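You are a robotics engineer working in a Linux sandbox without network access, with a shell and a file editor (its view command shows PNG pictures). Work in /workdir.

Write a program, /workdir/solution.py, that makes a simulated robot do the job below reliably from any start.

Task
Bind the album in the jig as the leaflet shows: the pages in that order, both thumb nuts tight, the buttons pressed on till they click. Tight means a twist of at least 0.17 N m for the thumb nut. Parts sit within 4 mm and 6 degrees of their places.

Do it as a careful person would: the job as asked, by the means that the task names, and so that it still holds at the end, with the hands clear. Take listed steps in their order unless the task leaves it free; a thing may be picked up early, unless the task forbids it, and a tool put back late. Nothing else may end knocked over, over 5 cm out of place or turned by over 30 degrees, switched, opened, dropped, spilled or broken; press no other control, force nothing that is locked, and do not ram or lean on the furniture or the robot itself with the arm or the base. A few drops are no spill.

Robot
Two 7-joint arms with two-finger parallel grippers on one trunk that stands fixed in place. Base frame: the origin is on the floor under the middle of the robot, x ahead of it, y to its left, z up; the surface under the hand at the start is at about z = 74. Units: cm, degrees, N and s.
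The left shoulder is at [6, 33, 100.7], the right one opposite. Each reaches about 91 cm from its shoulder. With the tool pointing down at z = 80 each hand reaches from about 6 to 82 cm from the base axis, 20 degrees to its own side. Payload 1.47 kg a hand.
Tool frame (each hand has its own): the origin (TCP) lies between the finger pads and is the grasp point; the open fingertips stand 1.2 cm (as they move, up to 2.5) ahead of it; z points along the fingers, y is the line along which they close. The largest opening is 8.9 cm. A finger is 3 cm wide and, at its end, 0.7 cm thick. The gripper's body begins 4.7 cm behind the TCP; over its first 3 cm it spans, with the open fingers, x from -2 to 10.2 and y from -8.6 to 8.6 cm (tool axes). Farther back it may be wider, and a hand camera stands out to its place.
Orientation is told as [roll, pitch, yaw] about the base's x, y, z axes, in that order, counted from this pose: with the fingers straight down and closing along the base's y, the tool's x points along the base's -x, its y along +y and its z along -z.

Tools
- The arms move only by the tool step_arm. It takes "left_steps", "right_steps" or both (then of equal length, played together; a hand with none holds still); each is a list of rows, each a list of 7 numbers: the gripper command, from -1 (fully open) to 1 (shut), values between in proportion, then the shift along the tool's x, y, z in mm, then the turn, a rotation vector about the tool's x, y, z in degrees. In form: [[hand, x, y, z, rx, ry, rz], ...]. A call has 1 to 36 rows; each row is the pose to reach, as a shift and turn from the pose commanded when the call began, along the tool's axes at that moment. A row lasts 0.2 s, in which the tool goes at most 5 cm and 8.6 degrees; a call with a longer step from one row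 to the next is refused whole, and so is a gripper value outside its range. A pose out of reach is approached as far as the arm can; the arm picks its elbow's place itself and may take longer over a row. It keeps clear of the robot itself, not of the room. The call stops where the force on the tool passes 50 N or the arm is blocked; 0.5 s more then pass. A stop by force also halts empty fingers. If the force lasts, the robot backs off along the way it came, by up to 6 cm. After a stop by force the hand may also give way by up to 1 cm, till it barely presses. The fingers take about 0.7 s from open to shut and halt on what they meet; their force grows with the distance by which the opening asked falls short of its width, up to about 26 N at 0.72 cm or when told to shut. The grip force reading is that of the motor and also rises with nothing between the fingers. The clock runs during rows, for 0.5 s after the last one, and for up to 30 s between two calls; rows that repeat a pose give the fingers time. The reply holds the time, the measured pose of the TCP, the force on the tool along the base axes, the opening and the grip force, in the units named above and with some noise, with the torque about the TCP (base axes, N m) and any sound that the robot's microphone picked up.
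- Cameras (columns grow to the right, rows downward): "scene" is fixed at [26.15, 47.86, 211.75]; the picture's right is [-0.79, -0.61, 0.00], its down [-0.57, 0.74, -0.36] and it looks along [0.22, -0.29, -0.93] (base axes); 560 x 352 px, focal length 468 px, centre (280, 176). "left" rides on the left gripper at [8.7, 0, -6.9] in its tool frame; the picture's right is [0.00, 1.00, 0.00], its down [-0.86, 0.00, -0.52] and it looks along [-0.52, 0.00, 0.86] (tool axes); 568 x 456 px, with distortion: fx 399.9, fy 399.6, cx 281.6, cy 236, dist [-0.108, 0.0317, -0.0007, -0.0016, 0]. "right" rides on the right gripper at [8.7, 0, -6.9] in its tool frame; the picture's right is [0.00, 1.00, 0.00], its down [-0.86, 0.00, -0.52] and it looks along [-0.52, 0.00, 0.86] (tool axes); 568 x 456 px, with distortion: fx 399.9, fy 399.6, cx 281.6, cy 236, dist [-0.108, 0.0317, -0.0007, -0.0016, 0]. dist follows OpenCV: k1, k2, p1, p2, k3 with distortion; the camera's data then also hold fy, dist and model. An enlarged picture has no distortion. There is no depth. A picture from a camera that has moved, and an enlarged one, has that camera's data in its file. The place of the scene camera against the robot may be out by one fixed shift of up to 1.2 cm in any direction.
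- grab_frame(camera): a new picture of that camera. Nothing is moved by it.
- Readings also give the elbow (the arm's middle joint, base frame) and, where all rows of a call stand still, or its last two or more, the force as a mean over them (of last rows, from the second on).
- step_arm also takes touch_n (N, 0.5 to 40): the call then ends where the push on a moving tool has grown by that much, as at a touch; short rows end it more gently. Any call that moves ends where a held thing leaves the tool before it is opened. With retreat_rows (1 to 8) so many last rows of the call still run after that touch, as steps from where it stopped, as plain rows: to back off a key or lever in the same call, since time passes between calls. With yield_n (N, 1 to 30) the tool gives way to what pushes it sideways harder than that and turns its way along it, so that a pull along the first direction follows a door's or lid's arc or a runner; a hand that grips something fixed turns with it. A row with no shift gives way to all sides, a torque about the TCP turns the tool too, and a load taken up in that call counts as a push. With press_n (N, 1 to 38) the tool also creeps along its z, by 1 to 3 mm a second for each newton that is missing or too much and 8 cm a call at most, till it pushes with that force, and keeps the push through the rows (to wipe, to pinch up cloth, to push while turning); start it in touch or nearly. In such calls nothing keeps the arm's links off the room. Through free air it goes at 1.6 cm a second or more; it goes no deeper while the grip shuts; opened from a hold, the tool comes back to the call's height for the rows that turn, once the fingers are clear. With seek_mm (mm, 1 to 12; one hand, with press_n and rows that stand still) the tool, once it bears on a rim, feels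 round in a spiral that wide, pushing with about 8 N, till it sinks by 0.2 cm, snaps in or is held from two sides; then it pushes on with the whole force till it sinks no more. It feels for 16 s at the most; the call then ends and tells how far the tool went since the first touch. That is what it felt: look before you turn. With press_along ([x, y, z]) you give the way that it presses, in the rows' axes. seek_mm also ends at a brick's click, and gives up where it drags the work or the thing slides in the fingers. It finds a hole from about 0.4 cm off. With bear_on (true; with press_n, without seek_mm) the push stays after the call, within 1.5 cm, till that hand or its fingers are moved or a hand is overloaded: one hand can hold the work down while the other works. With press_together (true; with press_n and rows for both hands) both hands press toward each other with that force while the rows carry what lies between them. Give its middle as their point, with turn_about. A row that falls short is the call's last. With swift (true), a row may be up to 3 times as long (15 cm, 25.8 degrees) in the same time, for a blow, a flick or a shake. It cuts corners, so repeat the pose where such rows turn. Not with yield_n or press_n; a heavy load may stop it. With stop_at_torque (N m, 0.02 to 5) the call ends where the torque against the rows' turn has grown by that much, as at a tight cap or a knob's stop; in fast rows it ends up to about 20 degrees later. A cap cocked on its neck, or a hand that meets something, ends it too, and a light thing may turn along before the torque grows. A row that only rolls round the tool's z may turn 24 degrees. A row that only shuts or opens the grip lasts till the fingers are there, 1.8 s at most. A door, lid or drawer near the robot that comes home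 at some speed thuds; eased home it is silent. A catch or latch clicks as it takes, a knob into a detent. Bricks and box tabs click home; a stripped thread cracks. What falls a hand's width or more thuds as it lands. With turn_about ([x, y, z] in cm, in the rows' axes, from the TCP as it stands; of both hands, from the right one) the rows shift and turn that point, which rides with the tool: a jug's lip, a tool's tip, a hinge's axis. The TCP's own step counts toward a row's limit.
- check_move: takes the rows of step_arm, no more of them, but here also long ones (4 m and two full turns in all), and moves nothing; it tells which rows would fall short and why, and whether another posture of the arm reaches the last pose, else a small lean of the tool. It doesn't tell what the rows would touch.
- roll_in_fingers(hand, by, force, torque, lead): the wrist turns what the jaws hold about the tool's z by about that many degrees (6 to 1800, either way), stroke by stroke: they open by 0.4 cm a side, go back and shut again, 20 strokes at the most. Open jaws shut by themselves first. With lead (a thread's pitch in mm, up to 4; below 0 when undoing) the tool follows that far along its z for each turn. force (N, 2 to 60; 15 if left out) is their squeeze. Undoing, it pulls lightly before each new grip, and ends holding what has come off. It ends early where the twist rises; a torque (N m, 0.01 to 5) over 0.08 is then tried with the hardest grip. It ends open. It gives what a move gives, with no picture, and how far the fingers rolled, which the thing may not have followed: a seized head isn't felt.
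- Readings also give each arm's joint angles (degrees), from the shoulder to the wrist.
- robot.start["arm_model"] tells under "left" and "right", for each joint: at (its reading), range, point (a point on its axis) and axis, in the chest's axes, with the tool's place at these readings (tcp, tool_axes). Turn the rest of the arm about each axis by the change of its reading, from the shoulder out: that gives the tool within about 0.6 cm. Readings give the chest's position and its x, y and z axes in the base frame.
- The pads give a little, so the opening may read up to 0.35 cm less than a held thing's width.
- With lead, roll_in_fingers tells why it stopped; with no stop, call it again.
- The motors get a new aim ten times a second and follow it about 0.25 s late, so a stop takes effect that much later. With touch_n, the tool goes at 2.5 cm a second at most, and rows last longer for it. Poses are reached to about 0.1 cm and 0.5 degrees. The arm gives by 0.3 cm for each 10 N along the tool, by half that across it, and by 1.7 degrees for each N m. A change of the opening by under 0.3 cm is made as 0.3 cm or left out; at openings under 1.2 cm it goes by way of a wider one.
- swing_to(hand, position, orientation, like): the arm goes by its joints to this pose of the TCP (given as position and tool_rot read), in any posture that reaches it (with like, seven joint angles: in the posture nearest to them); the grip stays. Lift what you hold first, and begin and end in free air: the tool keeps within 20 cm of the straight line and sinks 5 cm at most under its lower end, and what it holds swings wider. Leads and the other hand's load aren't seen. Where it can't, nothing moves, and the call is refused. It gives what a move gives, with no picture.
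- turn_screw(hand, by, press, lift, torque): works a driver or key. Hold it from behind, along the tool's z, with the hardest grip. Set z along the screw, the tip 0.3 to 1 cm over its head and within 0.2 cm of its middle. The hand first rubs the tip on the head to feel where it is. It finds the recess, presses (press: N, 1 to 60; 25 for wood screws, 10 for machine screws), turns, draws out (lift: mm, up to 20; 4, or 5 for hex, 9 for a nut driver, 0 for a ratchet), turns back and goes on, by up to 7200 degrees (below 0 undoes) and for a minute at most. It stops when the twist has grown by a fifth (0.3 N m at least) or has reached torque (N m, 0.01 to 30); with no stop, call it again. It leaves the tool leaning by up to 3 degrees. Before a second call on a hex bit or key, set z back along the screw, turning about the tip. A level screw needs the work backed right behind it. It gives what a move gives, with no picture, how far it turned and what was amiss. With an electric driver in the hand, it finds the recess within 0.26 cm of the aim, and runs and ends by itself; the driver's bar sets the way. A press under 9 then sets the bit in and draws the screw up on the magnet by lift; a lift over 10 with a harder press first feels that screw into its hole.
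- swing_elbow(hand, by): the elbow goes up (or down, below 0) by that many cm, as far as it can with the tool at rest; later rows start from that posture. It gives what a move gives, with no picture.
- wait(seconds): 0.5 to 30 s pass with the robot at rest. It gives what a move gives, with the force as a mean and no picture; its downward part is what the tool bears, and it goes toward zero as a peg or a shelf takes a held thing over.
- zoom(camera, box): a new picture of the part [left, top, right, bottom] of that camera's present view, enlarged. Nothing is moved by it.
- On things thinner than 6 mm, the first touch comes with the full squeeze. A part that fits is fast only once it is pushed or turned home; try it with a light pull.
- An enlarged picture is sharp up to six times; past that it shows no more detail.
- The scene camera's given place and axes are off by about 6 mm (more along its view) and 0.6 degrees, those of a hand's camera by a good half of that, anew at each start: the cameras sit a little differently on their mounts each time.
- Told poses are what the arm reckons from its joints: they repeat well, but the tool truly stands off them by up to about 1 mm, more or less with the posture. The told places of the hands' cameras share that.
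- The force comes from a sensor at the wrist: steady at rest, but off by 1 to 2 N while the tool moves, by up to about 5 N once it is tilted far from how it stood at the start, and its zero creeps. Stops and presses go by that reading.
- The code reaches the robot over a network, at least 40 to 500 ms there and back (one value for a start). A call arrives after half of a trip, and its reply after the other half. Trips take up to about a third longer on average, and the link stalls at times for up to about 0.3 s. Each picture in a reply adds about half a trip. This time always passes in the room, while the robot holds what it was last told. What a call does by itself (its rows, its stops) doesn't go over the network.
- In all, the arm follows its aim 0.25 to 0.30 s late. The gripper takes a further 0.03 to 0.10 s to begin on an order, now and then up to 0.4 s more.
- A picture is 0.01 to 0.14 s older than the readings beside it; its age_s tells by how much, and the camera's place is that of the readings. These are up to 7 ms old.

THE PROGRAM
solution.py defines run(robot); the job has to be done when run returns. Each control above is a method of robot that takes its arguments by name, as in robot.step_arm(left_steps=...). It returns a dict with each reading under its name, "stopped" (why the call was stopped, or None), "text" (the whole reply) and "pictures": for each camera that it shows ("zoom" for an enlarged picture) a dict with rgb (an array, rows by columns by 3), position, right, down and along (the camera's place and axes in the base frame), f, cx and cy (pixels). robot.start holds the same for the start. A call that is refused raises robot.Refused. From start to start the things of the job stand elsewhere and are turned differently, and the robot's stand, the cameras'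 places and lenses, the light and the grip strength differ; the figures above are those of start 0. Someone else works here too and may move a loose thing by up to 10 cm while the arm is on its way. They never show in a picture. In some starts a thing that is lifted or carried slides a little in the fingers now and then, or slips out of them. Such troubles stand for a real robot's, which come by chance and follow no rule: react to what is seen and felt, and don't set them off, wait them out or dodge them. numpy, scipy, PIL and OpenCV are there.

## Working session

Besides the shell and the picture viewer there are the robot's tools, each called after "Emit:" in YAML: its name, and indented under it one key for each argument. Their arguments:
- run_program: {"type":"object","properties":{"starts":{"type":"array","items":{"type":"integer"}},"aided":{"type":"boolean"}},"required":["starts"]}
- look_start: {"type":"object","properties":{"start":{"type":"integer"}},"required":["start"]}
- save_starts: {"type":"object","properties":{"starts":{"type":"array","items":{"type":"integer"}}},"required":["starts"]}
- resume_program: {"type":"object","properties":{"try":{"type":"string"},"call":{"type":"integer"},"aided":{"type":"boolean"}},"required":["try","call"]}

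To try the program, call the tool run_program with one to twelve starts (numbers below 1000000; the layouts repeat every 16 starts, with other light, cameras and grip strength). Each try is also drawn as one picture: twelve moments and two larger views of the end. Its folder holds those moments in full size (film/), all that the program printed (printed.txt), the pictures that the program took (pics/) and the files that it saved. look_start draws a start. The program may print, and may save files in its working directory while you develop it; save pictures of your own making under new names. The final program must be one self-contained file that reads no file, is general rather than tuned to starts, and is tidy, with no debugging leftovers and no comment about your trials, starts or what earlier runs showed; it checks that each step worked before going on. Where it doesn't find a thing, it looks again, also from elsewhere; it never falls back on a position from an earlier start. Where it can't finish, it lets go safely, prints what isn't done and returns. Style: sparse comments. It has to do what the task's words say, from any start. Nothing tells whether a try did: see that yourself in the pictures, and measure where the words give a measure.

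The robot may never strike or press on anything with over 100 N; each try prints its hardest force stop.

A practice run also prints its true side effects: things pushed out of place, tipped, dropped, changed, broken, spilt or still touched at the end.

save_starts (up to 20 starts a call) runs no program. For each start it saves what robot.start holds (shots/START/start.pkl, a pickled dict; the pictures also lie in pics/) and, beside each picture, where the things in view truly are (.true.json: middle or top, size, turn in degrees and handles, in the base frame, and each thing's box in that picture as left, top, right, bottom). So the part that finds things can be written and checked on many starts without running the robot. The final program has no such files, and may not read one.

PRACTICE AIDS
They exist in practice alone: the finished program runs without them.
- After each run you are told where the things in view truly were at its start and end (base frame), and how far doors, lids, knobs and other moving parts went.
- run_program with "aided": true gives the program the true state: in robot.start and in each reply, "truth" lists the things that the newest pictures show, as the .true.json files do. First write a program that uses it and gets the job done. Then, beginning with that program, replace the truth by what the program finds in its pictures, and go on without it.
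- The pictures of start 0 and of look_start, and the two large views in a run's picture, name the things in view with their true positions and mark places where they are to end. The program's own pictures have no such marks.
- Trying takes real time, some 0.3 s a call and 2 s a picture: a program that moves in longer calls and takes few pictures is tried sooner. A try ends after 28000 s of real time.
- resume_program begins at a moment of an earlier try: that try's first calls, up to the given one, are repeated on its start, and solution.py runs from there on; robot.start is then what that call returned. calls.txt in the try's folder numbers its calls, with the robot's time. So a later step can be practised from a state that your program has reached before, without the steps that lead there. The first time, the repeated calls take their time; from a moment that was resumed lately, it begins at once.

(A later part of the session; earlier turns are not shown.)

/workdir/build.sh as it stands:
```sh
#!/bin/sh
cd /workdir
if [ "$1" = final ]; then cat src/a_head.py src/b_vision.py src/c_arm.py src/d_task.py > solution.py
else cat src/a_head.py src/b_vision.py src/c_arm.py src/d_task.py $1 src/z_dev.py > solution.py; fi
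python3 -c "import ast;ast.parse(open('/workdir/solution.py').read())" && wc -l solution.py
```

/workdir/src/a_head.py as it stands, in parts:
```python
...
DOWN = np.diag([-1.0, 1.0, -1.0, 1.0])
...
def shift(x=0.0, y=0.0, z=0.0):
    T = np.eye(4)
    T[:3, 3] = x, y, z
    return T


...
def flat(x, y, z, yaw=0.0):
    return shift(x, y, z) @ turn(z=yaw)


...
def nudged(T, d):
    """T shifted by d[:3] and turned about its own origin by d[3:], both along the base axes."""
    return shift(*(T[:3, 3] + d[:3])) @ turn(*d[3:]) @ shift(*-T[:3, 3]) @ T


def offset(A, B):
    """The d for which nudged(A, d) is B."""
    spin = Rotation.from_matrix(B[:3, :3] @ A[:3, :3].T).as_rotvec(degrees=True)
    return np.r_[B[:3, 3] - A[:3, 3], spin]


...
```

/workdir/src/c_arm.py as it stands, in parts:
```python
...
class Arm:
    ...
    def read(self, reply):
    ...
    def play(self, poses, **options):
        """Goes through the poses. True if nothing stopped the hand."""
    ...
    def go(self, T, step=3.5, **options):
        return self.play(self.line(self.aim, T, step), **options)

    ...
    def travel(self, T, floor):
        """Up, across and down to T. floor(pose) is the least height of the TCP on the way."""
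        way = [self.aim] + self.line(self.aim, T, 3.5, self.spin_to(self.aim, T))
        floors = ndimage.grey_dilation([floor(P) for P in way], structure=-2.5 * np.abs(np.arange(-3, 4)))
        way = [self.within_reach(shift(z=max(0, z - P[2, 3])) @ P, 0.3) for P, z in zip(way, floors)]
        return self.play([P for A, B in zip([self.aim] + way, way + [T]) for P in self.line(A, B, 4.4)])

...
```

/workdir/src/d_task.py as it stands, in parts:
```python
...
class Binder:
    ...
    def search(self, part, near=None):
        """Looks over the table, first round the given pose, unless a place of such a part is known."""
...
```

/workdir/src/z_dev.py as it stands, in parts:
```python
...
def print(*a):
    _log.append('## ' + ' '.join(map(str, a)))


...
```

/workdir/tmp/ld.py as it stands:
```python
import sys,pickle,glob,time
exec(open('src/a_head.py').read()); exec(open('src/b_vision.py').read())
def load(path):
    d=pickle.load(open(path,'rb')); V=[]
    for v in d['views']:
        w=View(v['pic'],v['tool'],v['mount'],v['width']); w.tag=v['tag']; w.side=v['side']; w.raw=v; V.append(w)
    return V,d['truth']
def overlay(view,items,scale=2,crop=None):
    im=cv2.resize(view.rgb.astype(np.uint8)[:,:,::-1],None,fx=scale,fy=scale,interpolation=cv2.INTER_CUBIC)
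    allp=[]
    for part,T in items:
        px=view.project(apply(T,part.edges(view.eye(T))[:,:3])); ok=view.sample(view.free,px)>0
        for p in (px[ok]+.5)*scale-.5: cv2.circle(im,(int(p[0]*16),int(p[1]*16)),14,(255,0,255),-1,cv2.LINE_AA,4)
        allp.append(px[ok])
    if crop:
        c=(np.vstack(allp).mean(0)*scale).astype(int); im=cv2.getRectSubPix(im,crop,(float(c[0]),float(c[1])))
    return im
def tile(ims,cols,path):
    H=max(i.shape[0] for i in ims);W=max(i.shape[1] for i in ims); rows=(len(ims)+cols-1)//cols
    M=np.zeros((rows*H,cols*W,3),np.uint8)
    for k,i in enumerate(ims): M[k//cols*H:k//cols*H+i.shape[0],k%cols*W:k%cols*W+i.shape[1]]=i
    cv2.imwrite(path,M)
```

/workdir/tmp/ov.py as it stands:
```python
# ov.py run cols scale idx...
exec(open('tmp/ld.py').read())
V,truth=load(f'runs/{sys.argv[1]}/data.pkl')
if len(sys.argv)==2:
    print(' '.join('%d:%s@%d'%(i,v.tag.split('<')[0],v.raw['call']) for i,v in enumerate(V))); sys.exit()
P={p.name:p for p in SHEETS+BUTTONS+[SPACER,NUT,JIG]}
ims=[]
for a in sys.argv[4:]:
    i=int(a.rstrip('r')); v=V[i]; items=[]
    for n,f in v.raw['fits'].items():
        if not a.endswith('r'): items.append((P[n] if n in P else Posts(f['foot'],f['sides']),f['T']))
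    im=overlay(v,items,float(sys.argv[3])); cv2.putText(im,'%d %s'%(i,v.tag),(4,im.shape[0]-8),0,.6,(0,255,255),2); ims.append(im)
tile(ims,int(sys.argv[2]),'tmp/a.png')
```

Emit:
run_program:
  starts: [7,12]
  aided: true

```text
start 7: the program ran to its end; ended at 314 s after 174 calls; force stops 0; side effects: none; picture: runs/010_start7/film.png
truly, at the start (base frame, cm): binding jig middle [59.0, 8.5, 74.7], turned -90.0 degrees; brown back cover middle [60.6, 42.1, 77.8], turned -90.0 degrees; spacer strip middle [49.1, 27.6, 75.5], turned 0.0 degrees; yellow album page middle [50.4, -22.8, 75.1], turned -90.0 degrees; spacer strip middle [54.9, 27.7, 75.5], turned 0.0 degrees; teal album page middle [50.0, 42.0, 75.1], turned -90.0 degrees; spacer strip middle [60.7, 27.7, 75.5], turned 0.0 degrees; red album page middle [71.2, 42.2, 75.1], turned -90.0 degrees; spacer strip middle [66.5, 27.7, 75.5], turned 0.0 degrees; blue album page middle [71.6, -22.8, 75.1], turned -90.0 degrees; spacer strip middle [72.3, 27.8, 75.5], turned 0.0 degrees; purple front cover middle [61.0, -22.8, 75.1], turned -90.0 degrees; thumb nut middle [49.5, -8.5, 75.2], turned 90.0 degrees; thumb nut middle [55.5, -8.5, 75.2], turned 90.0 degrees; pink snap button middle [67.0, -8.5, 75.6], turned 90.0 degrees; green snap button middle [62.0, -8.5, 75.6], turned 90.0 degrees
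truly, at the end (base frame, cm): binding jig middle [59.0, 8.5, 74.7], turned -90.0 degrees; brown back cover middle [59.5, 8.4, 78.4], turned 90.0 degrees; spacer strip middle [49.1, 27.6, 75.5], turned 0.0 degrees; yellow album page middle [50.4, -22.8, 75.1], turned -90.0 degrees; spacer strip middle [54.9, 27.7, 75.5], turned 0.0 degrees; teal album page middle [50.0, 42.0, 75.1], turned -90.0 degrees; spacer strip middle [60.7, 27.7, 75.5], turned 0.0 degrees; red album page middle [71.2, 42.2, 75.1], turned -90.0 degrees; spacer strip middle [52.7, -2.2, 74.3], turned -86.0 degrees; blue album page middle [71.6, -22.8, 75.1], turned -90.0 degrees; spacer strip middle [72.3, 27.8, 75.5], turned 0.0 degrees; purple front cover middle [61.0, -22.8, 75.1], turned -90.0 degrees; thumb nut middle [49.5, -8.5, 75.2], turned 90.0 degrees; thumb nut middle [55.5, -8.5, 75.2], turned 90.0 degrees; pink snap button middle [67.0, -8.5, 75.6], turned 90.0 degrees; green snap button middle [62.0, -8.5, 75.6], turned 90.0 degrees
Traceback (most recent call last):
  File "solution.py", line 1040, in run
    _run(r)
    ~~~~^^^
  File "solution.py", line 977, in run
    binder.install(*step)
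    ~~~~~~~~~~~~~~^^^^^^^
  File "solution.py", line 960, in install
    raise Stuck('the %s could not be fitted' % part.name)
<run_path>.Stuck: the spacer strip could not be fitted

calls 174 real 544 s | ## Traceback (most recent call last):
  File "solution.py", line 1040, in run
    _run(r)
    ~~~~^^^
  File "solution.py", line 977, in run
    binde

start 12: the program ran to its end; ended at 867 s after 371 calls; force stops 0; side effects: none; picture: runs/010_start12/film.png
truly, at the start (base frame, cm): binding jig middle [66.0, 9.5, 74.7], turned -1.0 degrees; brown back cover middle [61.0, 42.2, 77.8], turned -90.0 degrees; spacer strip middle [49.4, 27.8, 75.5], turned 0.0 degrees; yellow album page middle [50.4, -22.8, 75.1], turned -90.0 degrees; spacer strip middle [55.2, 27.8, 75.5], turned 0.0 degrees; teal album page middle [50.4, 42.2, 75.1], turned -90.0 degrees; spacer strip middle [61.0, 27.8, 75.5], turned 0.0 degrees; red album page middle [71.6, 42.2, 75.1], turned -90.0 degrees; spacer strip middle [66.8, 27.8, 75.5], turned 0.0 degrees; blue album page middle [71.6, -22.8, 75.1], turned -90.0 degrees; spacer strip middle [72.6, 27.8, 75.5], turned 0.0 degrees; purple front cover middle [61.0, -22.8, 75.1], turned -90.0 degrees; thumb nut middle [59.3, -12.7, 75.2], turned 30.0 degrees; thumb nut middle [56.7, -4.0, 74.9], turned 172.0 degrees; pink snap button middle [67.0, -8.5, 75.6], turned 90.0 degrees; green snap button middle [62.0, -8.5, 75.6], turned 90.0 degrees
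truly, at the end (base frame, cm): binding jig middle [66.0, 9.5, 74.7], turned -1.0 degrees; brown back cover middle [66.1, 9.4, 78.0], turned -1.0 degrees; spacer strip middle [60.2, 9.5, 79.3], turned -1.0 degrees; yellow album page middle [66.1, 9.5, 76.3], turned -1.0 degrees; teal album page middle [66.1, 9.5, 77.2], turned -1.0 degrees; red album page middle [66.1, 9.5, 78.2], turned -1.0 degrees; spacer strip middle [60.2, 9.5, 75.5], turned -1.0 degrees; blue album page middle [66.1, 9.4, 79.1], turned -1.0 degrees; spacer strip middle [60.2, 9.5, 76.5], turned -1.0 degrees; purple front cover middle [45.2, 9.4, 74.5], turned -180.0 degrees; thumb nut middle [59.3, -12.7, 75.2], turned 30.0 degrees; thumb nut middle [56.7, -4.0, 74.9], turned 172.0 degrees; pink snap button middle [67.0, -8.5, 75.6], turned 90.0 degrees; green snap button middle [62.0, -8.5, 75.6], turned 90.0 degrees; orange snap button middle [72.0, -8.5, 75.6], turned 90.0 degrees; album tray middle [61.0, -18.0, 74.6], turned -90.0 degrees
Traceback (most recent call last):
  File "solution.py", line 1040, in run
    _run(r)
    ~~~~^^^
  File "solution.py", line 977, in run
    binder.install(*step)
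    ~~~~~~~~~~~~~~^^^^^^^
  File "solution.py", line 960, in install
    raise Stuck('the %s could not be fitted' % part.name)
<run_path>.Stuck: the purple front cover could not be fitted

calls 371 real 1472 s | ## Traceback (most recent call last):
  File "solution.py", line 1040, in run
    _run(r)
    ~~~~^^^
  File "solution.py", line 977, in run
    binde
```

```bash
cd /workdir; cat > tmp/pl.py <<'E'
import sys,re
L=open(f'runs/{sys.argv[1]}/log.txt').read().split('\n')
a,b=int(sys.argv[2]),int(sys.argv[3]); n=0; pat=sys.argv[4] if len(sys.argv)>4 else '.'
for l in L:
    m=re.match(r'(\d+) ',l)
    if m: n=int(m.group(1))
    if a<=n<=b and l.startswith('##') and re.search(pat,l):
        l=re.sub(r'\s+',' ',l[3:]).replace('[ ','[').replace(' ]',']').replace('0.','.').replace('-. ','0 ').replace(' . ',' 0 ')
        print(n,l[:40].split('{')[0] if l.startswith('STATE') else l[:150])
E
python3 tmp/pl.py 010_start7 20 110 | grep -v 'from miss'
```

```text
21 table 74.00002142861516
23 recognise teal page [49.92 42.32 74.] -89.6 .0 .93
25 recognise teal page [5.43 41.94 74.] -89.4 .0 .93
27 recognise teal page [51.06 41.68 74.] -89.7 .0 .64
27 cal left [-3.1600e-01 -9.8000e-02 -4.5500e-01 2.2000e-02 -2.1200e-01 1.6000e-02
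27 album [59.68748448 8.36859141 74.80002143] 89.94456029081452
27 STATE brown back cover 
30 recognise brown back cover [6.64 42.12 74.6] -89.4 .0 .83
32 recognise brown back cover [6.61 42.11 74.6] -89.5 .0 .85
32 stereo [.01 0 -.01] -.01
33  sank to [.04 .07 0 .1 0 -.06] False [.2 -.1 -.1]
38 in hand brown back cover [-.05 .1 .08 .08 .84 .05] [.02 .1 .05 .07 .64 .1] .8
38 album [-.03 .12 .01] .12 .45
40  sank to [.05 -.06 .85 .36 -.03 -.16] True [.1 0 -.8]
43 seated [.23 -.03 .38 -.02 -4.3 -.08] .83
43 STATE spacer strip 
45 recognise spacer strip [66.55 27.73 75.2] 9.6 .0 .95
47 recognise spacer strip [66.56 27.73 75.2] 9.6 .0 .96
47 stereo [-.01 -.04 .06] .06
48  sank to [.05 -.01 -.02 .01 -.5 .15] False [. 0 -.3]
52 in hand spacer strip [.01 -.02 -.01 0 .13 -.6] [.01 -.02 .01 .5 .13 -.24] .95
52 album [-.01 -.03 .] 1.61 .25
54  sank to [.05 -.02 6.59 0 .07 .16] True [-.1 .1 -.2]
56  sank to [.06 -.1 0 -.1 .1 -.2] True [. .1 .3]
60 recognise spacer strip [38.72 8.33 74.] 179.6 .0 1.0
62 recognise spacer strip [38.71 8.34 74.] 179.7 .0 1.01
62 stereo [.04 0 .06] .06
63  sank to [.02 .05 0 0 -.5 -.38] False [.3 .2 -.2]
67 in hand spacer strip [-.01 -.02 -.04 0 .08 -.66] [.03 -.02 -.04 0 -.42 -.28] .9
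67 album [-.06 .07 .03] .51 .26
69  sank to [-.03 -.04 6.52 .2 .02 .11] True [-.3 .1 .]
71  sank to [.06 -.02 .01 0 .1 -.2] True [-.3 .3 .3]
75 recognise spacer strip [38.59 8.49 74.] 179.6 .0 1.0
77 recognise spacer strip [38.58 8.48 74.] 179.6 .0 1.0
77 stereo [.05 0 .07] .07
78  sank to [.08 .04 -.08 -.1 -.1 .18] False [.1 0 -.1]
82 in hand spacer strip [-.02 -.02 -.03 0 .14 -.04] [.07 -.02 .05 -.1 .04 -.12] .93
82 album [-.02 .01 -.01] .59 .31
84  sank to [-.04 -.08 6.54 .09 .17 -.02] True [-.3 .3 .8]
86  sank to [.03 -.06 .01 -.1 -.3 -.3] True [.2 .1 .5]
90 recognise spacer strip [38.46 8.43 74.] 179.6 .0 1.0
92 recognise spacer strip [38.47 8.45 74.] 179.7 .0 1.0
92 stereo [-.06 -.01 -.08] -.08
93  sank to [-.09 -.02 -.07 -.3 .2 .03] False [-.2 .3 -.1]
97 in hand spacer strip [.02 -.02 -.03 0 -.04 -.09] [-.08 -.02 .03 -.3 .16 -.12] .91
97 album [-.07 .12 .11] 2.08 .36
99  sank to [.04 -.05 6.43 -.12 .23 -.] True [-.2 .2 .4]
101  sank to [.02 0 0 .2 0 -.2] True [. .1 -.2]
105 recognise spacer strip [38.34 8.61 74.] 179.7 .0 1.0
107 recognise spacer strip [38.31 8.64 74.] 179.8 .0 1.01
107 stereo [.1 -.01 .14] .14
108  sank to [.01 -.02 -.03 -.4 0 -.09] False [.1 .1 -.1]
```

```bash
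cd /workdir && python3 tmp/pl.py 010_start12 0 400 'STATE|off by|sank|seated|slip|search|cal|survey|stereo' | cut -c1-110 | head -120
```

```text
10 survey [('jig', 1), ('spa', 5), ('thu', 2), ('bro', 1), ('yel', 1), ('tea', 1), ('red', 1), ('blu', 1), ('p
18 cal right [1.7400e-01 1.4800e-01 -4.8100e-01 -1.8900e-01 1.0900e-01 -2.4000e-02
27 cal left [1.4400e-01 -1.7300e-01 4.1000e-02 3.0000e-02 2.4000e-01 2.7000e-02
27 STATE brown back cover 
32 stereo [0 .06 .08] .08
33  sank to [.01 -.01 -.06 -.1 0 -.04] False [.1 .3 -.1]
40  sank to [.05 .04 .47 -.18 -.32 .37] True [-.2 1. -.5]
43 seated [.07 .17 .05 -.08 .15 1.3] .85
43 STATE spacer strip 
47 stereo [-.01 .16 -.21] -.21
48  sank to [-.04 .01 .03 .3 0 .16] False [-.1 -.2 -.1]
54  sank to [-.03 .05 4.96 .01 -.1 .15] False [. .3 .1]
55  off by [.01 -.02 .05 -.37 0 -.08] [0 0 5. -.36 -.1 .46]
56  sank to [.02 .01 .01 -.18 .3 -.25] True [-.1 -.1 .7]
59 seated [-.03 -.06 .03 -.57 -.61 -.56] .84
59 STATE yellow page 
64 stereo [.03 .03 .04] .04
65  sank to [.05 -.03 .01 -.1 -.1 -.16] False [-.1 -.2 .4]
72  sank to [.1 .05 4.35 -.17 -.19 .13] False [. .1 -.2]
73  off by [.01 0 0 -.02 0 -.01] [.09 .06 4.35 -.2 -.19 -.02]
74  sank to [. .03 .05 .13 .2 .13] True [.5 0 .6]
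77 seated [-.05 .01 .06 .02 .28 .19] .88
77 STATE spacer strip 
81 stereo [-.06 -.02 .02] .02
82  sank to [-.01 .03 -.02 0 -.2 .17] False [-.2 -.2 .]
88  sank to [.07 .09 5.04 -.08 -.4 -.36] True [-.7 .1 .2]
90  sank to [.09 -.06 -.04 0 . .] True [.4 .4 .4]
96 stereo [.09 0 .12] .12
97  sank to [.04 -.04 -.04 0 -.3 .19] False [.2 .2 .1]
103  sank to [.07 .02 4.91 -.11 .3 .26] True [-.3 -.1 -.1]
105  sank to [.06 -.03 .01 .3 .2 .1] True [. .1 .3]
111 stereo [-.33 .03 -.44] -.44
112  sank to [.02 .05 -.05 -.1 -.1 .34] False [.1 .2 -.2]
118  sank to [.11 0 5. .08 .4 -.18] True [. .1 .4]
120  sank to [.08 -.03 0 .1 .1 -.] True [-.2 .2 .4]
126 stereo [.04 -.01 .05] .05
127  sank to [.02 .01 .02 0 -.1 -.07] False [-.1 .2 -.2]
133  sank to [.01 0 4.02 -.09 .1 -.01] False [. .3 -.1]
134  off by [. -.02 .04 -.24 0 .1] [.04 -.02 4.06 -.33 .1 -.06]
135  sank to [0 .02 -.02 .01 .1 -.01] False [-.4 .3 2.1]
138 seated [.01 -.08 .14 -.55 -.09 .07] .82
138 STATE teal page 
143 stereo [-.01 .16 .22] .22
144  sank to [.05 .01 -.05 0 -.1 .26] False [. 0 -.2]
151  sank to [.03 -.01 3.37 .28 .23 .16] False [. .5 -.3]
152  off by [0 0 0 .08 .01 .07] [-.01 -.06 3.35 .35 .24 .2]
153  sank to [0 -.06 3.28 .08 .03 .16] True [-.2 .4 -.2]
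155  off by [0 0 . .02 .07 .06] [-.04 -.06 3.7 .1 .1 .13]
156  sank to [.04 .05 .15 -.2 -.1 -.37] True [-.1 .1 .9]
159 seated [-.01 .04 .1 .03 .42 -.28] .9
159 STATE spacer strip 
163 stereo [-.02 -.02 .03] .03
164  sank to [.04 -.05 -.04 .2 -.1 .09] False [. .4 .1]
170  sank to [-.05 .04 3.21 .09 -.1 .16] False [. .5 .1]
171  off by [.01 -.01 .02 -.08 0 .01] [-.04 .02 3.24 0 -.11 .31]
172  sank to [.06 -.06 2.98 .09 -.11 -.34] True [.1 .4 .6]
174  off by [. 0 .01 .01 -.01 .12] [.02 -.06 3.34 .1 -.11 -.01]
175  sank to [.03 -.04 .06 .2 -.12 -.01] True [.2 .4 .8]
178 seated [.01 -.04 .12 -.41 -.04 -.05] .83
178 STATE red page 
183 stereo [. -.17 -.23] -.23
184  sank to [0 .02 -.04 -.3 .1 .09] False [. .6 .1]
191  sank to [.01 .01 2.51 -.08 .06 .39] False [.2 .7 .1]
192  off by [0 0 . .02 .02 .05] [. 0 2.51 -.06 .08 .41]
193  sank to [.04 .05 .11 .02 .16 -.11] True [.2 .3 .2]
196 seated [-.01 .1 .06 .17 .52 -.01] .9
196 STATE spacer strip 
200 stereo [.01 .25 -.33] .27
201  sank to [.02 .05 -.01 .1 0 .24] False [-.2 .3 .1]
207  sank to [.03 .05 2.33 .32 0 .22] False [.1 .4 .1]
208  off by [. -.01 .03 -.3 0 -.03] [.03 -.04 2.38 .02 0 .41]
209  sank to [-.01 .01 2.07 -.38 .1 .22] True [-.3 .5 .3]
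211  off by [. -.01 .02 -.11 0 -.06] [-.01 -.1 2.52 -.49 .1 .21]
212  sank to [.01 .01 .09 .21 -.01 -.28] True [.2 .2 .7]
215 seated [0 -.04 .21 -.49 .24 -.18] .84
215 STATE blue page 
220 stereo [-.03 -.17 -.24] -.24
221  sank to [-.04 .01 -.06 -.2 -.1 .04] False [-.5 -.3 -.2]
225  sank to [.02 -.01 -.03 .1 .1 -.2] True [-.3 -.5 -.2]
232 stereo [-.09 .01 -.11] -.11
233  sank to [.04 .04 0 -.3 -.2 -.04] False [. .5 .2]
240  sank to [-.03 .06 1.56 -.1 -.04 .07] False [. .3 -.3]
241  off by [-.01 .01 .01 -.05 -.01 -.01] [-.02 .06 1.61 -.15 -.04 .15]
242  sank to [.02 -.05 .09 0 .16 .07] True [-.1 .1 .8]
245 seated [-.02 -.03 .1 .08 .56 -.1] .88
245 STATE spacer strip 
249 stereo [-.02 .17 -.23] -.23
250  sank to [.01 -.04 -.02 -.1 .1 .14] False [-.2 .2 -.1]
256  sank to [.07 -.03 2.23 .23 0 .02] True [-.1 .3 -.3]
258  sank to [.02 .02 0 .1 -.1 .1] True [.1 .4 .6]
264 stereo [.01 0 .02] .02
265  sank to [.08 .04 0 .1 -.2 .22] False [.3 .3 .2]
271  sank to [.05 -.04 1.42 -.17 .2 .2] False [.4 .4 -.1]
272  off by [0 -.01 .02 -.24 0 .07] [.09 -.06 1.46 -.41 .2 .21]
273  sank to [.01 -.03 .08 .22 -.2 -.3] True [.3 .4 .8]
276 seated [-.03 -.04 .11 -.42 .08 -.06] .86
276 STATE purple front cover 
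281 stereo [-.02 .05 .06] .06
282  sank to [-.01 0 .07 .2 -.1 -.32] False [-.4 -.4 -.5]
286  sank to [.05 -.09 .05 .2 0 -.1] True [-.4 -.6 -.3]
293 search purple front cover [45.21084732 9.39107147] 0
295 search purple front cover [45.21084732 9.39107147] 1
299 search purple front cover [45.12581292 9.40708823] 0
301 search purple front cover [45.12581292 9.40708823] 0
303 search purple front cover [46 20] 0
305 search purple front cover [34 6] 1
309 search purple front cover [45.14368515 9.37712303] 0
311 search purple front cover [45.14368515 9.37712303] 0
313 search purple front cover [46 20] 0
315 search purple front cover [34 6] 0
318 search purple front cover [46 -6] 1
323 search purple front cover [45.20314845 9.43960807] 0
325 search purple front cover [45.20314845 9.43960807] 0
327 search purple front cover [46 20] 0
329 search purple front cover [34 6] 1
333 search purple front cover [45.1414065 9.39482985] 0
335 search purple front cover [45.1414065 9.39482985] 0
337 search purple front cover [46 20] 0
339 search purple front cover [34 6] 1
343 search purple front cover [45.12701991 9.36374222] 0
```

```bash
cd /workdir && cat > tmp/exp1.py <<'E'

def run(robot):
    a = Arm(robot, 'left')
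    T = flat(59, 8, 86, 180) @ DOWN
    a.travel(T, lambda P: 86)
    def rep(tag): print(tag, (offset(a.aim, a.pose) * [10, 10, 10, 1, 1, 1]).round(1), a.joints)
    rep('arrive')
    for k in range(2): a.play([a.aim] * 3); rep('still')
    for ax in (0, 1):
        for d in (1, 1, 1, 1, -1, -1, -1, -1, -1):
            v = np.zeros(3); v[ax] = 0.04 * d
            a.play([shift(*v) @ a.aim]); rep('step %d %d' % (ax, d))
    for k in range(6):
        a.go(shift(z=-0.45) @ a.aim, 0.15); rep('down')
    for k in range(3):
        a.go(shift(z=0.45) @ a.aim, 0.15); rep('up')
    for k in range(4):
        a.go(shift(z=-0.45) @ a.aim, 0.15, touch_n=3); rep('down touch')
    for k in range(3):
        a.go(shift(2, 2, 1) @ a.aim); a.go(shift(-2, -2, -1) @ a.aim); rep('away and back')
        P = a.aim
        a.play([nudged(P, np.array([0, 0, 0, 1, 1, 1]) * s * (-0.6) ** i) for i, s in enumerate([0.8] * 5)] + [P]); rep('dither rot')
    for k in range(3):
        a.go(shift(-2, 2, 1) @ a.aim); a.go(shift(2, -2, -1) @ a.aim); rep('away and back')
        P = a.aim
        for i in range(3):
            a.aim = a.pose; a.play([P]); rep('rebase')
E
./build.sh tmp/exp1.py; python3 tmp/ov.py 010_start12 | tr ' ' '\n' | grep -n -E '@(3[0-9]|4[0-3]|28[0-9]|29[0-9])$' | tr '\n' ' '
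```

```text
1073 solution.py
10:9:take@30 11:10:take@32 12:11:line_up@38 13:12:check_seated@43 77:76:take@281 78:77:take@291 79:78:overlook@293 80:79:overlook@295 81:80:take@297 82:81:overlook@299 
```

Emit:
run_program:
  starts: [7]

```text
start 7: the program ran to its end; ended at 66 s after 59 calls; force stops 0; side effects: none; picture: runs/011_start7/film.png
truly, at the start (base frame, cm): binding jig middle [59.0, 8.5, 74.7], turned -90.0 degrees; brown back cover middle [60.6, 42.1, 77.8], turned -90.0 degrees; spacer strip middle [49.1, 27.6, 75.5], turned 0.0 degrees; yellow album page middle [50.4, -22.8, 75.1], turned -90.0 degrees; spacer strip middle [54.9, 27.7, 75.5], turned 0.0 degrees; teal album page middle [50.0, 42.0, 75.1], turned -90.0 degrees; spacer strip middle [60.7, 27.7, 75.5], turned 0.0 degrees; red album page middle [71.2, 42.2, 75.1], turned -90.0 degrees; spacer strip middle [66.5, 27.7, 75.5], turned 0.0 degrees; blue album page middle [71.6, -22.8, 75.1], turned -90.0 degrees; spacer strip middle [72.3, 27.8, 75.5], turned 0.0 degrees; purple front cover middle [61.0, -22.8, 75.1], turned -90.0 degrees; thumb nut middle [49.5, -8.5, 75.2], turned 90.0 degrees; thumb nut middle [55.5, -8.5, 75.2], turned 90.0 degrees; pink snap button middle [67.0, -8.5, 75.6], turned 90.0 degrees; green snap button middle [62.0, -8.5, 75.6], turned 90.0 degrees
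truly, at the end (base frame, cm): binding jig middle [59.0, 8.5, 74.7], turned -90.0 degrees; brown back cover middle [60.6, 42.1, 77.8], turned -90.0 degrees; spacer strip middle [49.1, 27.6, 75.5], turned 0.0 degrees; yellow album page middle [50.4, -22.8, 75.1], turned -90.0 degrees; spacer strip middle [54.9, 27.7, 75.5], turned 0.0 degrees; teal album page middle [50.0, 42.0, 75.1], turned -90.0 degrees; spacer strip middle [60.7, 27.7, 75.5], turned 0.0 degrees; red album page middle [71.2, 42.2, 75.1], turned -90.0 degrees; spacer strip middle [66.5, 27.7, 75.5], turned 0.0 degrees; blue album page middle [71.6, -22.8, 75.1], turned -90.0 degrees; spacer strip middle [72.3, 27.8, 75.5], turned 0.0 degrees; purple front cover middle [61.0, -22.8, 75.1], turned -90.0 degrees; thumb nut middle [49.5, -8.5, 75.2], turned 90.0 degrees; thumb nut middle [55.5, -8.5, 75.2], turned 90.0 degrees; pink snap button middle [67.0, -8.5, 75.6], turned 90.0 degrees; green snap button middle [62.0, -8.5, 75.6], turned 90.0 degrees
calls 59 real 94 s | ## rebase [ 0.7 -0.1 -0.1  0.   0.   0. ] [42.9, 32.8, -20.8, 97.8, 14.1, 52.0, 16.3]
```

```bash
cd /workdir && grep '##' runs/011_start7/log.txt | sed 's/## //; s/  */ /g'; python3 tmp/ov.py 010_start12 3 0.9 11 12 77r 78r 79 80r
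```

```text
arrive [-0.6 -0.1 0.2 -0.1 0.3 0. ] [43.7, 30.2, -22.1, 96.2, 13.4, 56.4, 16.7]
still [-0.6 0. 0.3 -0.1 0.3 -0.1] [43.6, 30.2, -22.1, 96.3, 13.4, 56.4, 16.7]
still [-0.6 0. 0.3 -0.1 0.3 -0.1] [43.6, 30.2, -22.1, 96.3, 13.4, 56.4, 16.7]
step 0 1 [-0.7 -0.3 0.4 -0.1 0.3 -0.1] [43.6, 30.3, -22.1, 96.1, 13.4, 56.4, 16.7]
step 0 1 [ 0.3 0. 0.3 -0.1 0.3 -0.1] [43.5, 30.5, -22.1, 95.9, 13.4, 56.5, 16.6]
step 0 1 [-0.2 -0.1 0.3 -0.1 0.3 -0.1] [43.5, 30.4, -22.1, 95.9, 13.4, 56.5, 16.6]
step 0 1 [-0.6 -0.1 0.3 -0.1 0.3 -0.1] [43.5, 30.4, -22.1, 95.9, 13.4, 56.5, 16.6]
step 0 -1 [-0.2 -0.1 0.3 -0.1 0.3 -0.1] [43.5, 30.4, -22.1, 95.9, 13.4, 56.5, 16.6]
step 0 -1 [ 0.2 -0.1 0.3 -0.1 0.3 -0.1] [43.5, 30.4, -22.1, 95.9, 13.4, 56.5, 16.6]
step 0 -1 [ 0.6 -0.1 0.3 -0.1 0.3 -0.1] [43.5, 30.5, -22.1, 95.9, 13.4, 56.5, 16.6]
step 0 -1 [-0.6 0. 0.4 -0.1 0.3 -0.1] [43.6, 30.2, -22.1, 96.3, 13.3, 56.3, 16.7]
step 0 -1 [-0.1 0. 0.3 -0.1 0.3 -0.1] [43.6, 30.2, -22.1, 96.2, 13.4, 56.4, 16.7]
step 1 1 [-0.1 -0.4 0.3 -0.1 0.3 -0.1] [43.6, 30.2, -22.1, 96.2, 13.4, 56.4, 16.7]
step 1 1 [-0.1 -0.8 0.3 -0.1 0.3 -0.1] [43.6, 30.2, -22.1, 96.2, 13.4, 56.4, 16.7]
step 1 1 [ 0. 0.2 0.3 -0.1 0.3 -0.1] [43.6, 30.1, -22.1, 96.5, 13.3, 56.3, 16.6]
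step 1 1 [-0.1 -0.4 0.4 -0.1 0.3 -0.1] [43.6, 30.1, -22.1, 96.5, 13.3, 56.3, 16.6]
step 1 -1 [-0.1 0. 0.3 -0.1 0.3 -0.1] [43.6, 30.1, -22.1, 96.5, 13.3, 56.3, 16.6]
step 1 -1 [-0.1 0.4 0.3 -0.1 0.3 -0.1] [43.6, 30.1, -22.1, 96.5, 13.3, 56.3, 16.6]
step 1 -1 [ 0.1 -0.8 0.3 -0.1 0.3 -0.1] [43.6, 30.2, -22.1, 96.2, 13.3, 56.4, 16.7]
step 1 -1 [ 0.1 -0.2 0.2 -0.1 0.3 -0.1] [43.6, 30.2, -22.1, 96.3, 13.3, 56.4, 16.7]
step 1 -1 [ 0.2 0.2 0.3 -0.1 0.3 -0.1] [43.6, 30.2, -22.1, 96.3, 13.3, 56.4, 16.7]
down [ 0. 0.1 -0.1 -0.1 0.3 -0.1] [43.5, 30.6, -21.9, 96.5, 13.5, 55.8, 16.6]
down [-0.3 0. -0.7 -0.1 0.3 -0.1] [43.4, 31.0, -21.7, 96.7, 13.7, 55.2, 16.5]
down [-0.1 -0.1 -0.3 -0.1 0.3 -0.1] [43.3, 31.3, -21.6, 97.0, 13.8, 54.6, 16.4]
down [ 0.1 -0.2 -0.5 -0.1 0.3 -0.1] [43.2, 31.7, -21.5, 97.1, 14.0, 54.0, 16.3]
down [ 0.3 -0.1 -0.1 0. 0.3 -0.1] [43.1, 32.1, -21.3, 97.2, 14.1, 53.6, 16.2]
down [ 0.2 -0.1 -0.8 0. 0.3 -0.1] [43.0, 32.6, -21.1, 97.4, 14.3, 52.9, 16.1]
up [ 0.4 -0.4 0.1 -0.1 0.3 -0.1] [43.1, 32.1, -21.3, 97.3, 14.1, 53.5, 16.3]
up [ 0.2 0.1 0.2 -0.1 0.3 -0.1] [43.1, 31.7, -21.3, 97.1, 13.9, 54.0, 16.4]
up [-0.3 -0.1 0.2 -0.1 0.3 -0.1] [43.2, 31.2, -21.4, 97.0, 13.6, 54.6, 16.5]
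down touch [ 0.1 -0.2 0.4 -0.1 0.3 -0.1] [43.1, 31.6, -21.3, 97.1, 13.8, 54.1, 16.4]
down touch [ 0.2 -0.2 -0.1 0. 0.3 -0.1] [43.0, 32.1, -21.1, 97.2, 14.0, 53.5, 16.3]
down touch [ 0.1 -0.1 -0.5 0. 0.3 -0.1] [42.8, 32.5, -20.9, 97.4, 14.1, 52.9, 16.2]
down touch [ 0.2 -0.1 -0.2 -0.1 0.3 -0.1] [42.7, 32.9, -20.8, 97.6, 14.3, 52.4, 16.1]
away and back [ 0.5 -0.4 0.1 -0.1 0.3 -0.1] [42.5, 32.8, -20.5, 97.6, 14.1, 52.4, 16.3]
dither rot [ 0.3 0. -0.1 0.2 -0.1 0.2] [42.8, 32.6, -20.7, 98.0, 13.7, 51.8, 16.8]
away and back [ 0. -0.5 0.2 0. 0. 0. ] [42.4, 32.6, -20.2, 97.9, 13.6, 51.9, 16.7]
dither rot [0.3 0.8 0. 0. 0. 0. ] [42.3, 32.5, -20.2, 98.1, 13.6, 51.8, 16.6]
away and back [ 0.5 -0.1 0.4 0. -0.1 0. ] [43.7, 32.8, -21.9, 97.9, 14.8, 52.1, 15.9]
dither rot [ 0.4 0.2 0. 0. 0. -0.1] [43.6, 32.9, -21.8, 97.9, 14.8, 52.1, 15.8]
away and back [ 0.4 -0.5 0.2 0. 0. 0. ] [43.4, 32.8, -21.5, 97.8, 14.5, 52.1, 16.1]
rebase [-0.5 0.1 0.2 0. 0. -0.1] [43.5, 32.7, -21.5, 98.1, 14.5, 52.0, 16.0]
rebase [0.2 0.8 0.1 0. 0. 0. ] [43.4, 32.7, -21.5, 98.0, 14.5, 52.0, 15.9]
rebase [-0.6 0. -0.1 0. 0. -0.1] [43.5, 32.7, -21.5, 98.1, 14.5, 52.0, 16.1]
away and back [-0.5 0.1 -0.8 0.1 0.1 -0. ] [43.2, 32.7, -21.2, 98.0, 14.3, 52.0, 16.2]
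rebase [ 0.4 -0.7 0.7 0. 0. 0. ] [43.2, 32.7, -21.2, 97.8, 14.3, 52.2, 16.2]
rebase [-0.6 0.3 -0.7 0. 0. -0.1] [43.2, 32.7, -21.2, 98.2, 14.3, 51.9, 16.2]
rebase [0.9 0.1 0.7 0. 0. 0. ] [43.1, 32.8, -21.2, 97.7, 14.3, 52.2, 16.1]
away and back [ 0.6 0.2 0.4 0.1 0.1 -0. ] [42.9, 32.8, -20.9, 97.7, 14.1, 52.2, 16.3]
rebase [-0.1 -1. 0.5 0. 0. 0. ] [43.0, 32.6, -20.9, 97.9, 14.1, 52.1, 16.4]
rebase [-0.3 0.8 -0.4 0. 0. 0. ] [42.9, 32.6, -20.9, 98.2, 14.1, 51.9, 16.2]
rebase [ 0.7 -0.1 -0.1 0. 0. 0. ] [42.9, 32.8, -20.8, 97.8, 14.1, 52.0, 16.3]
```

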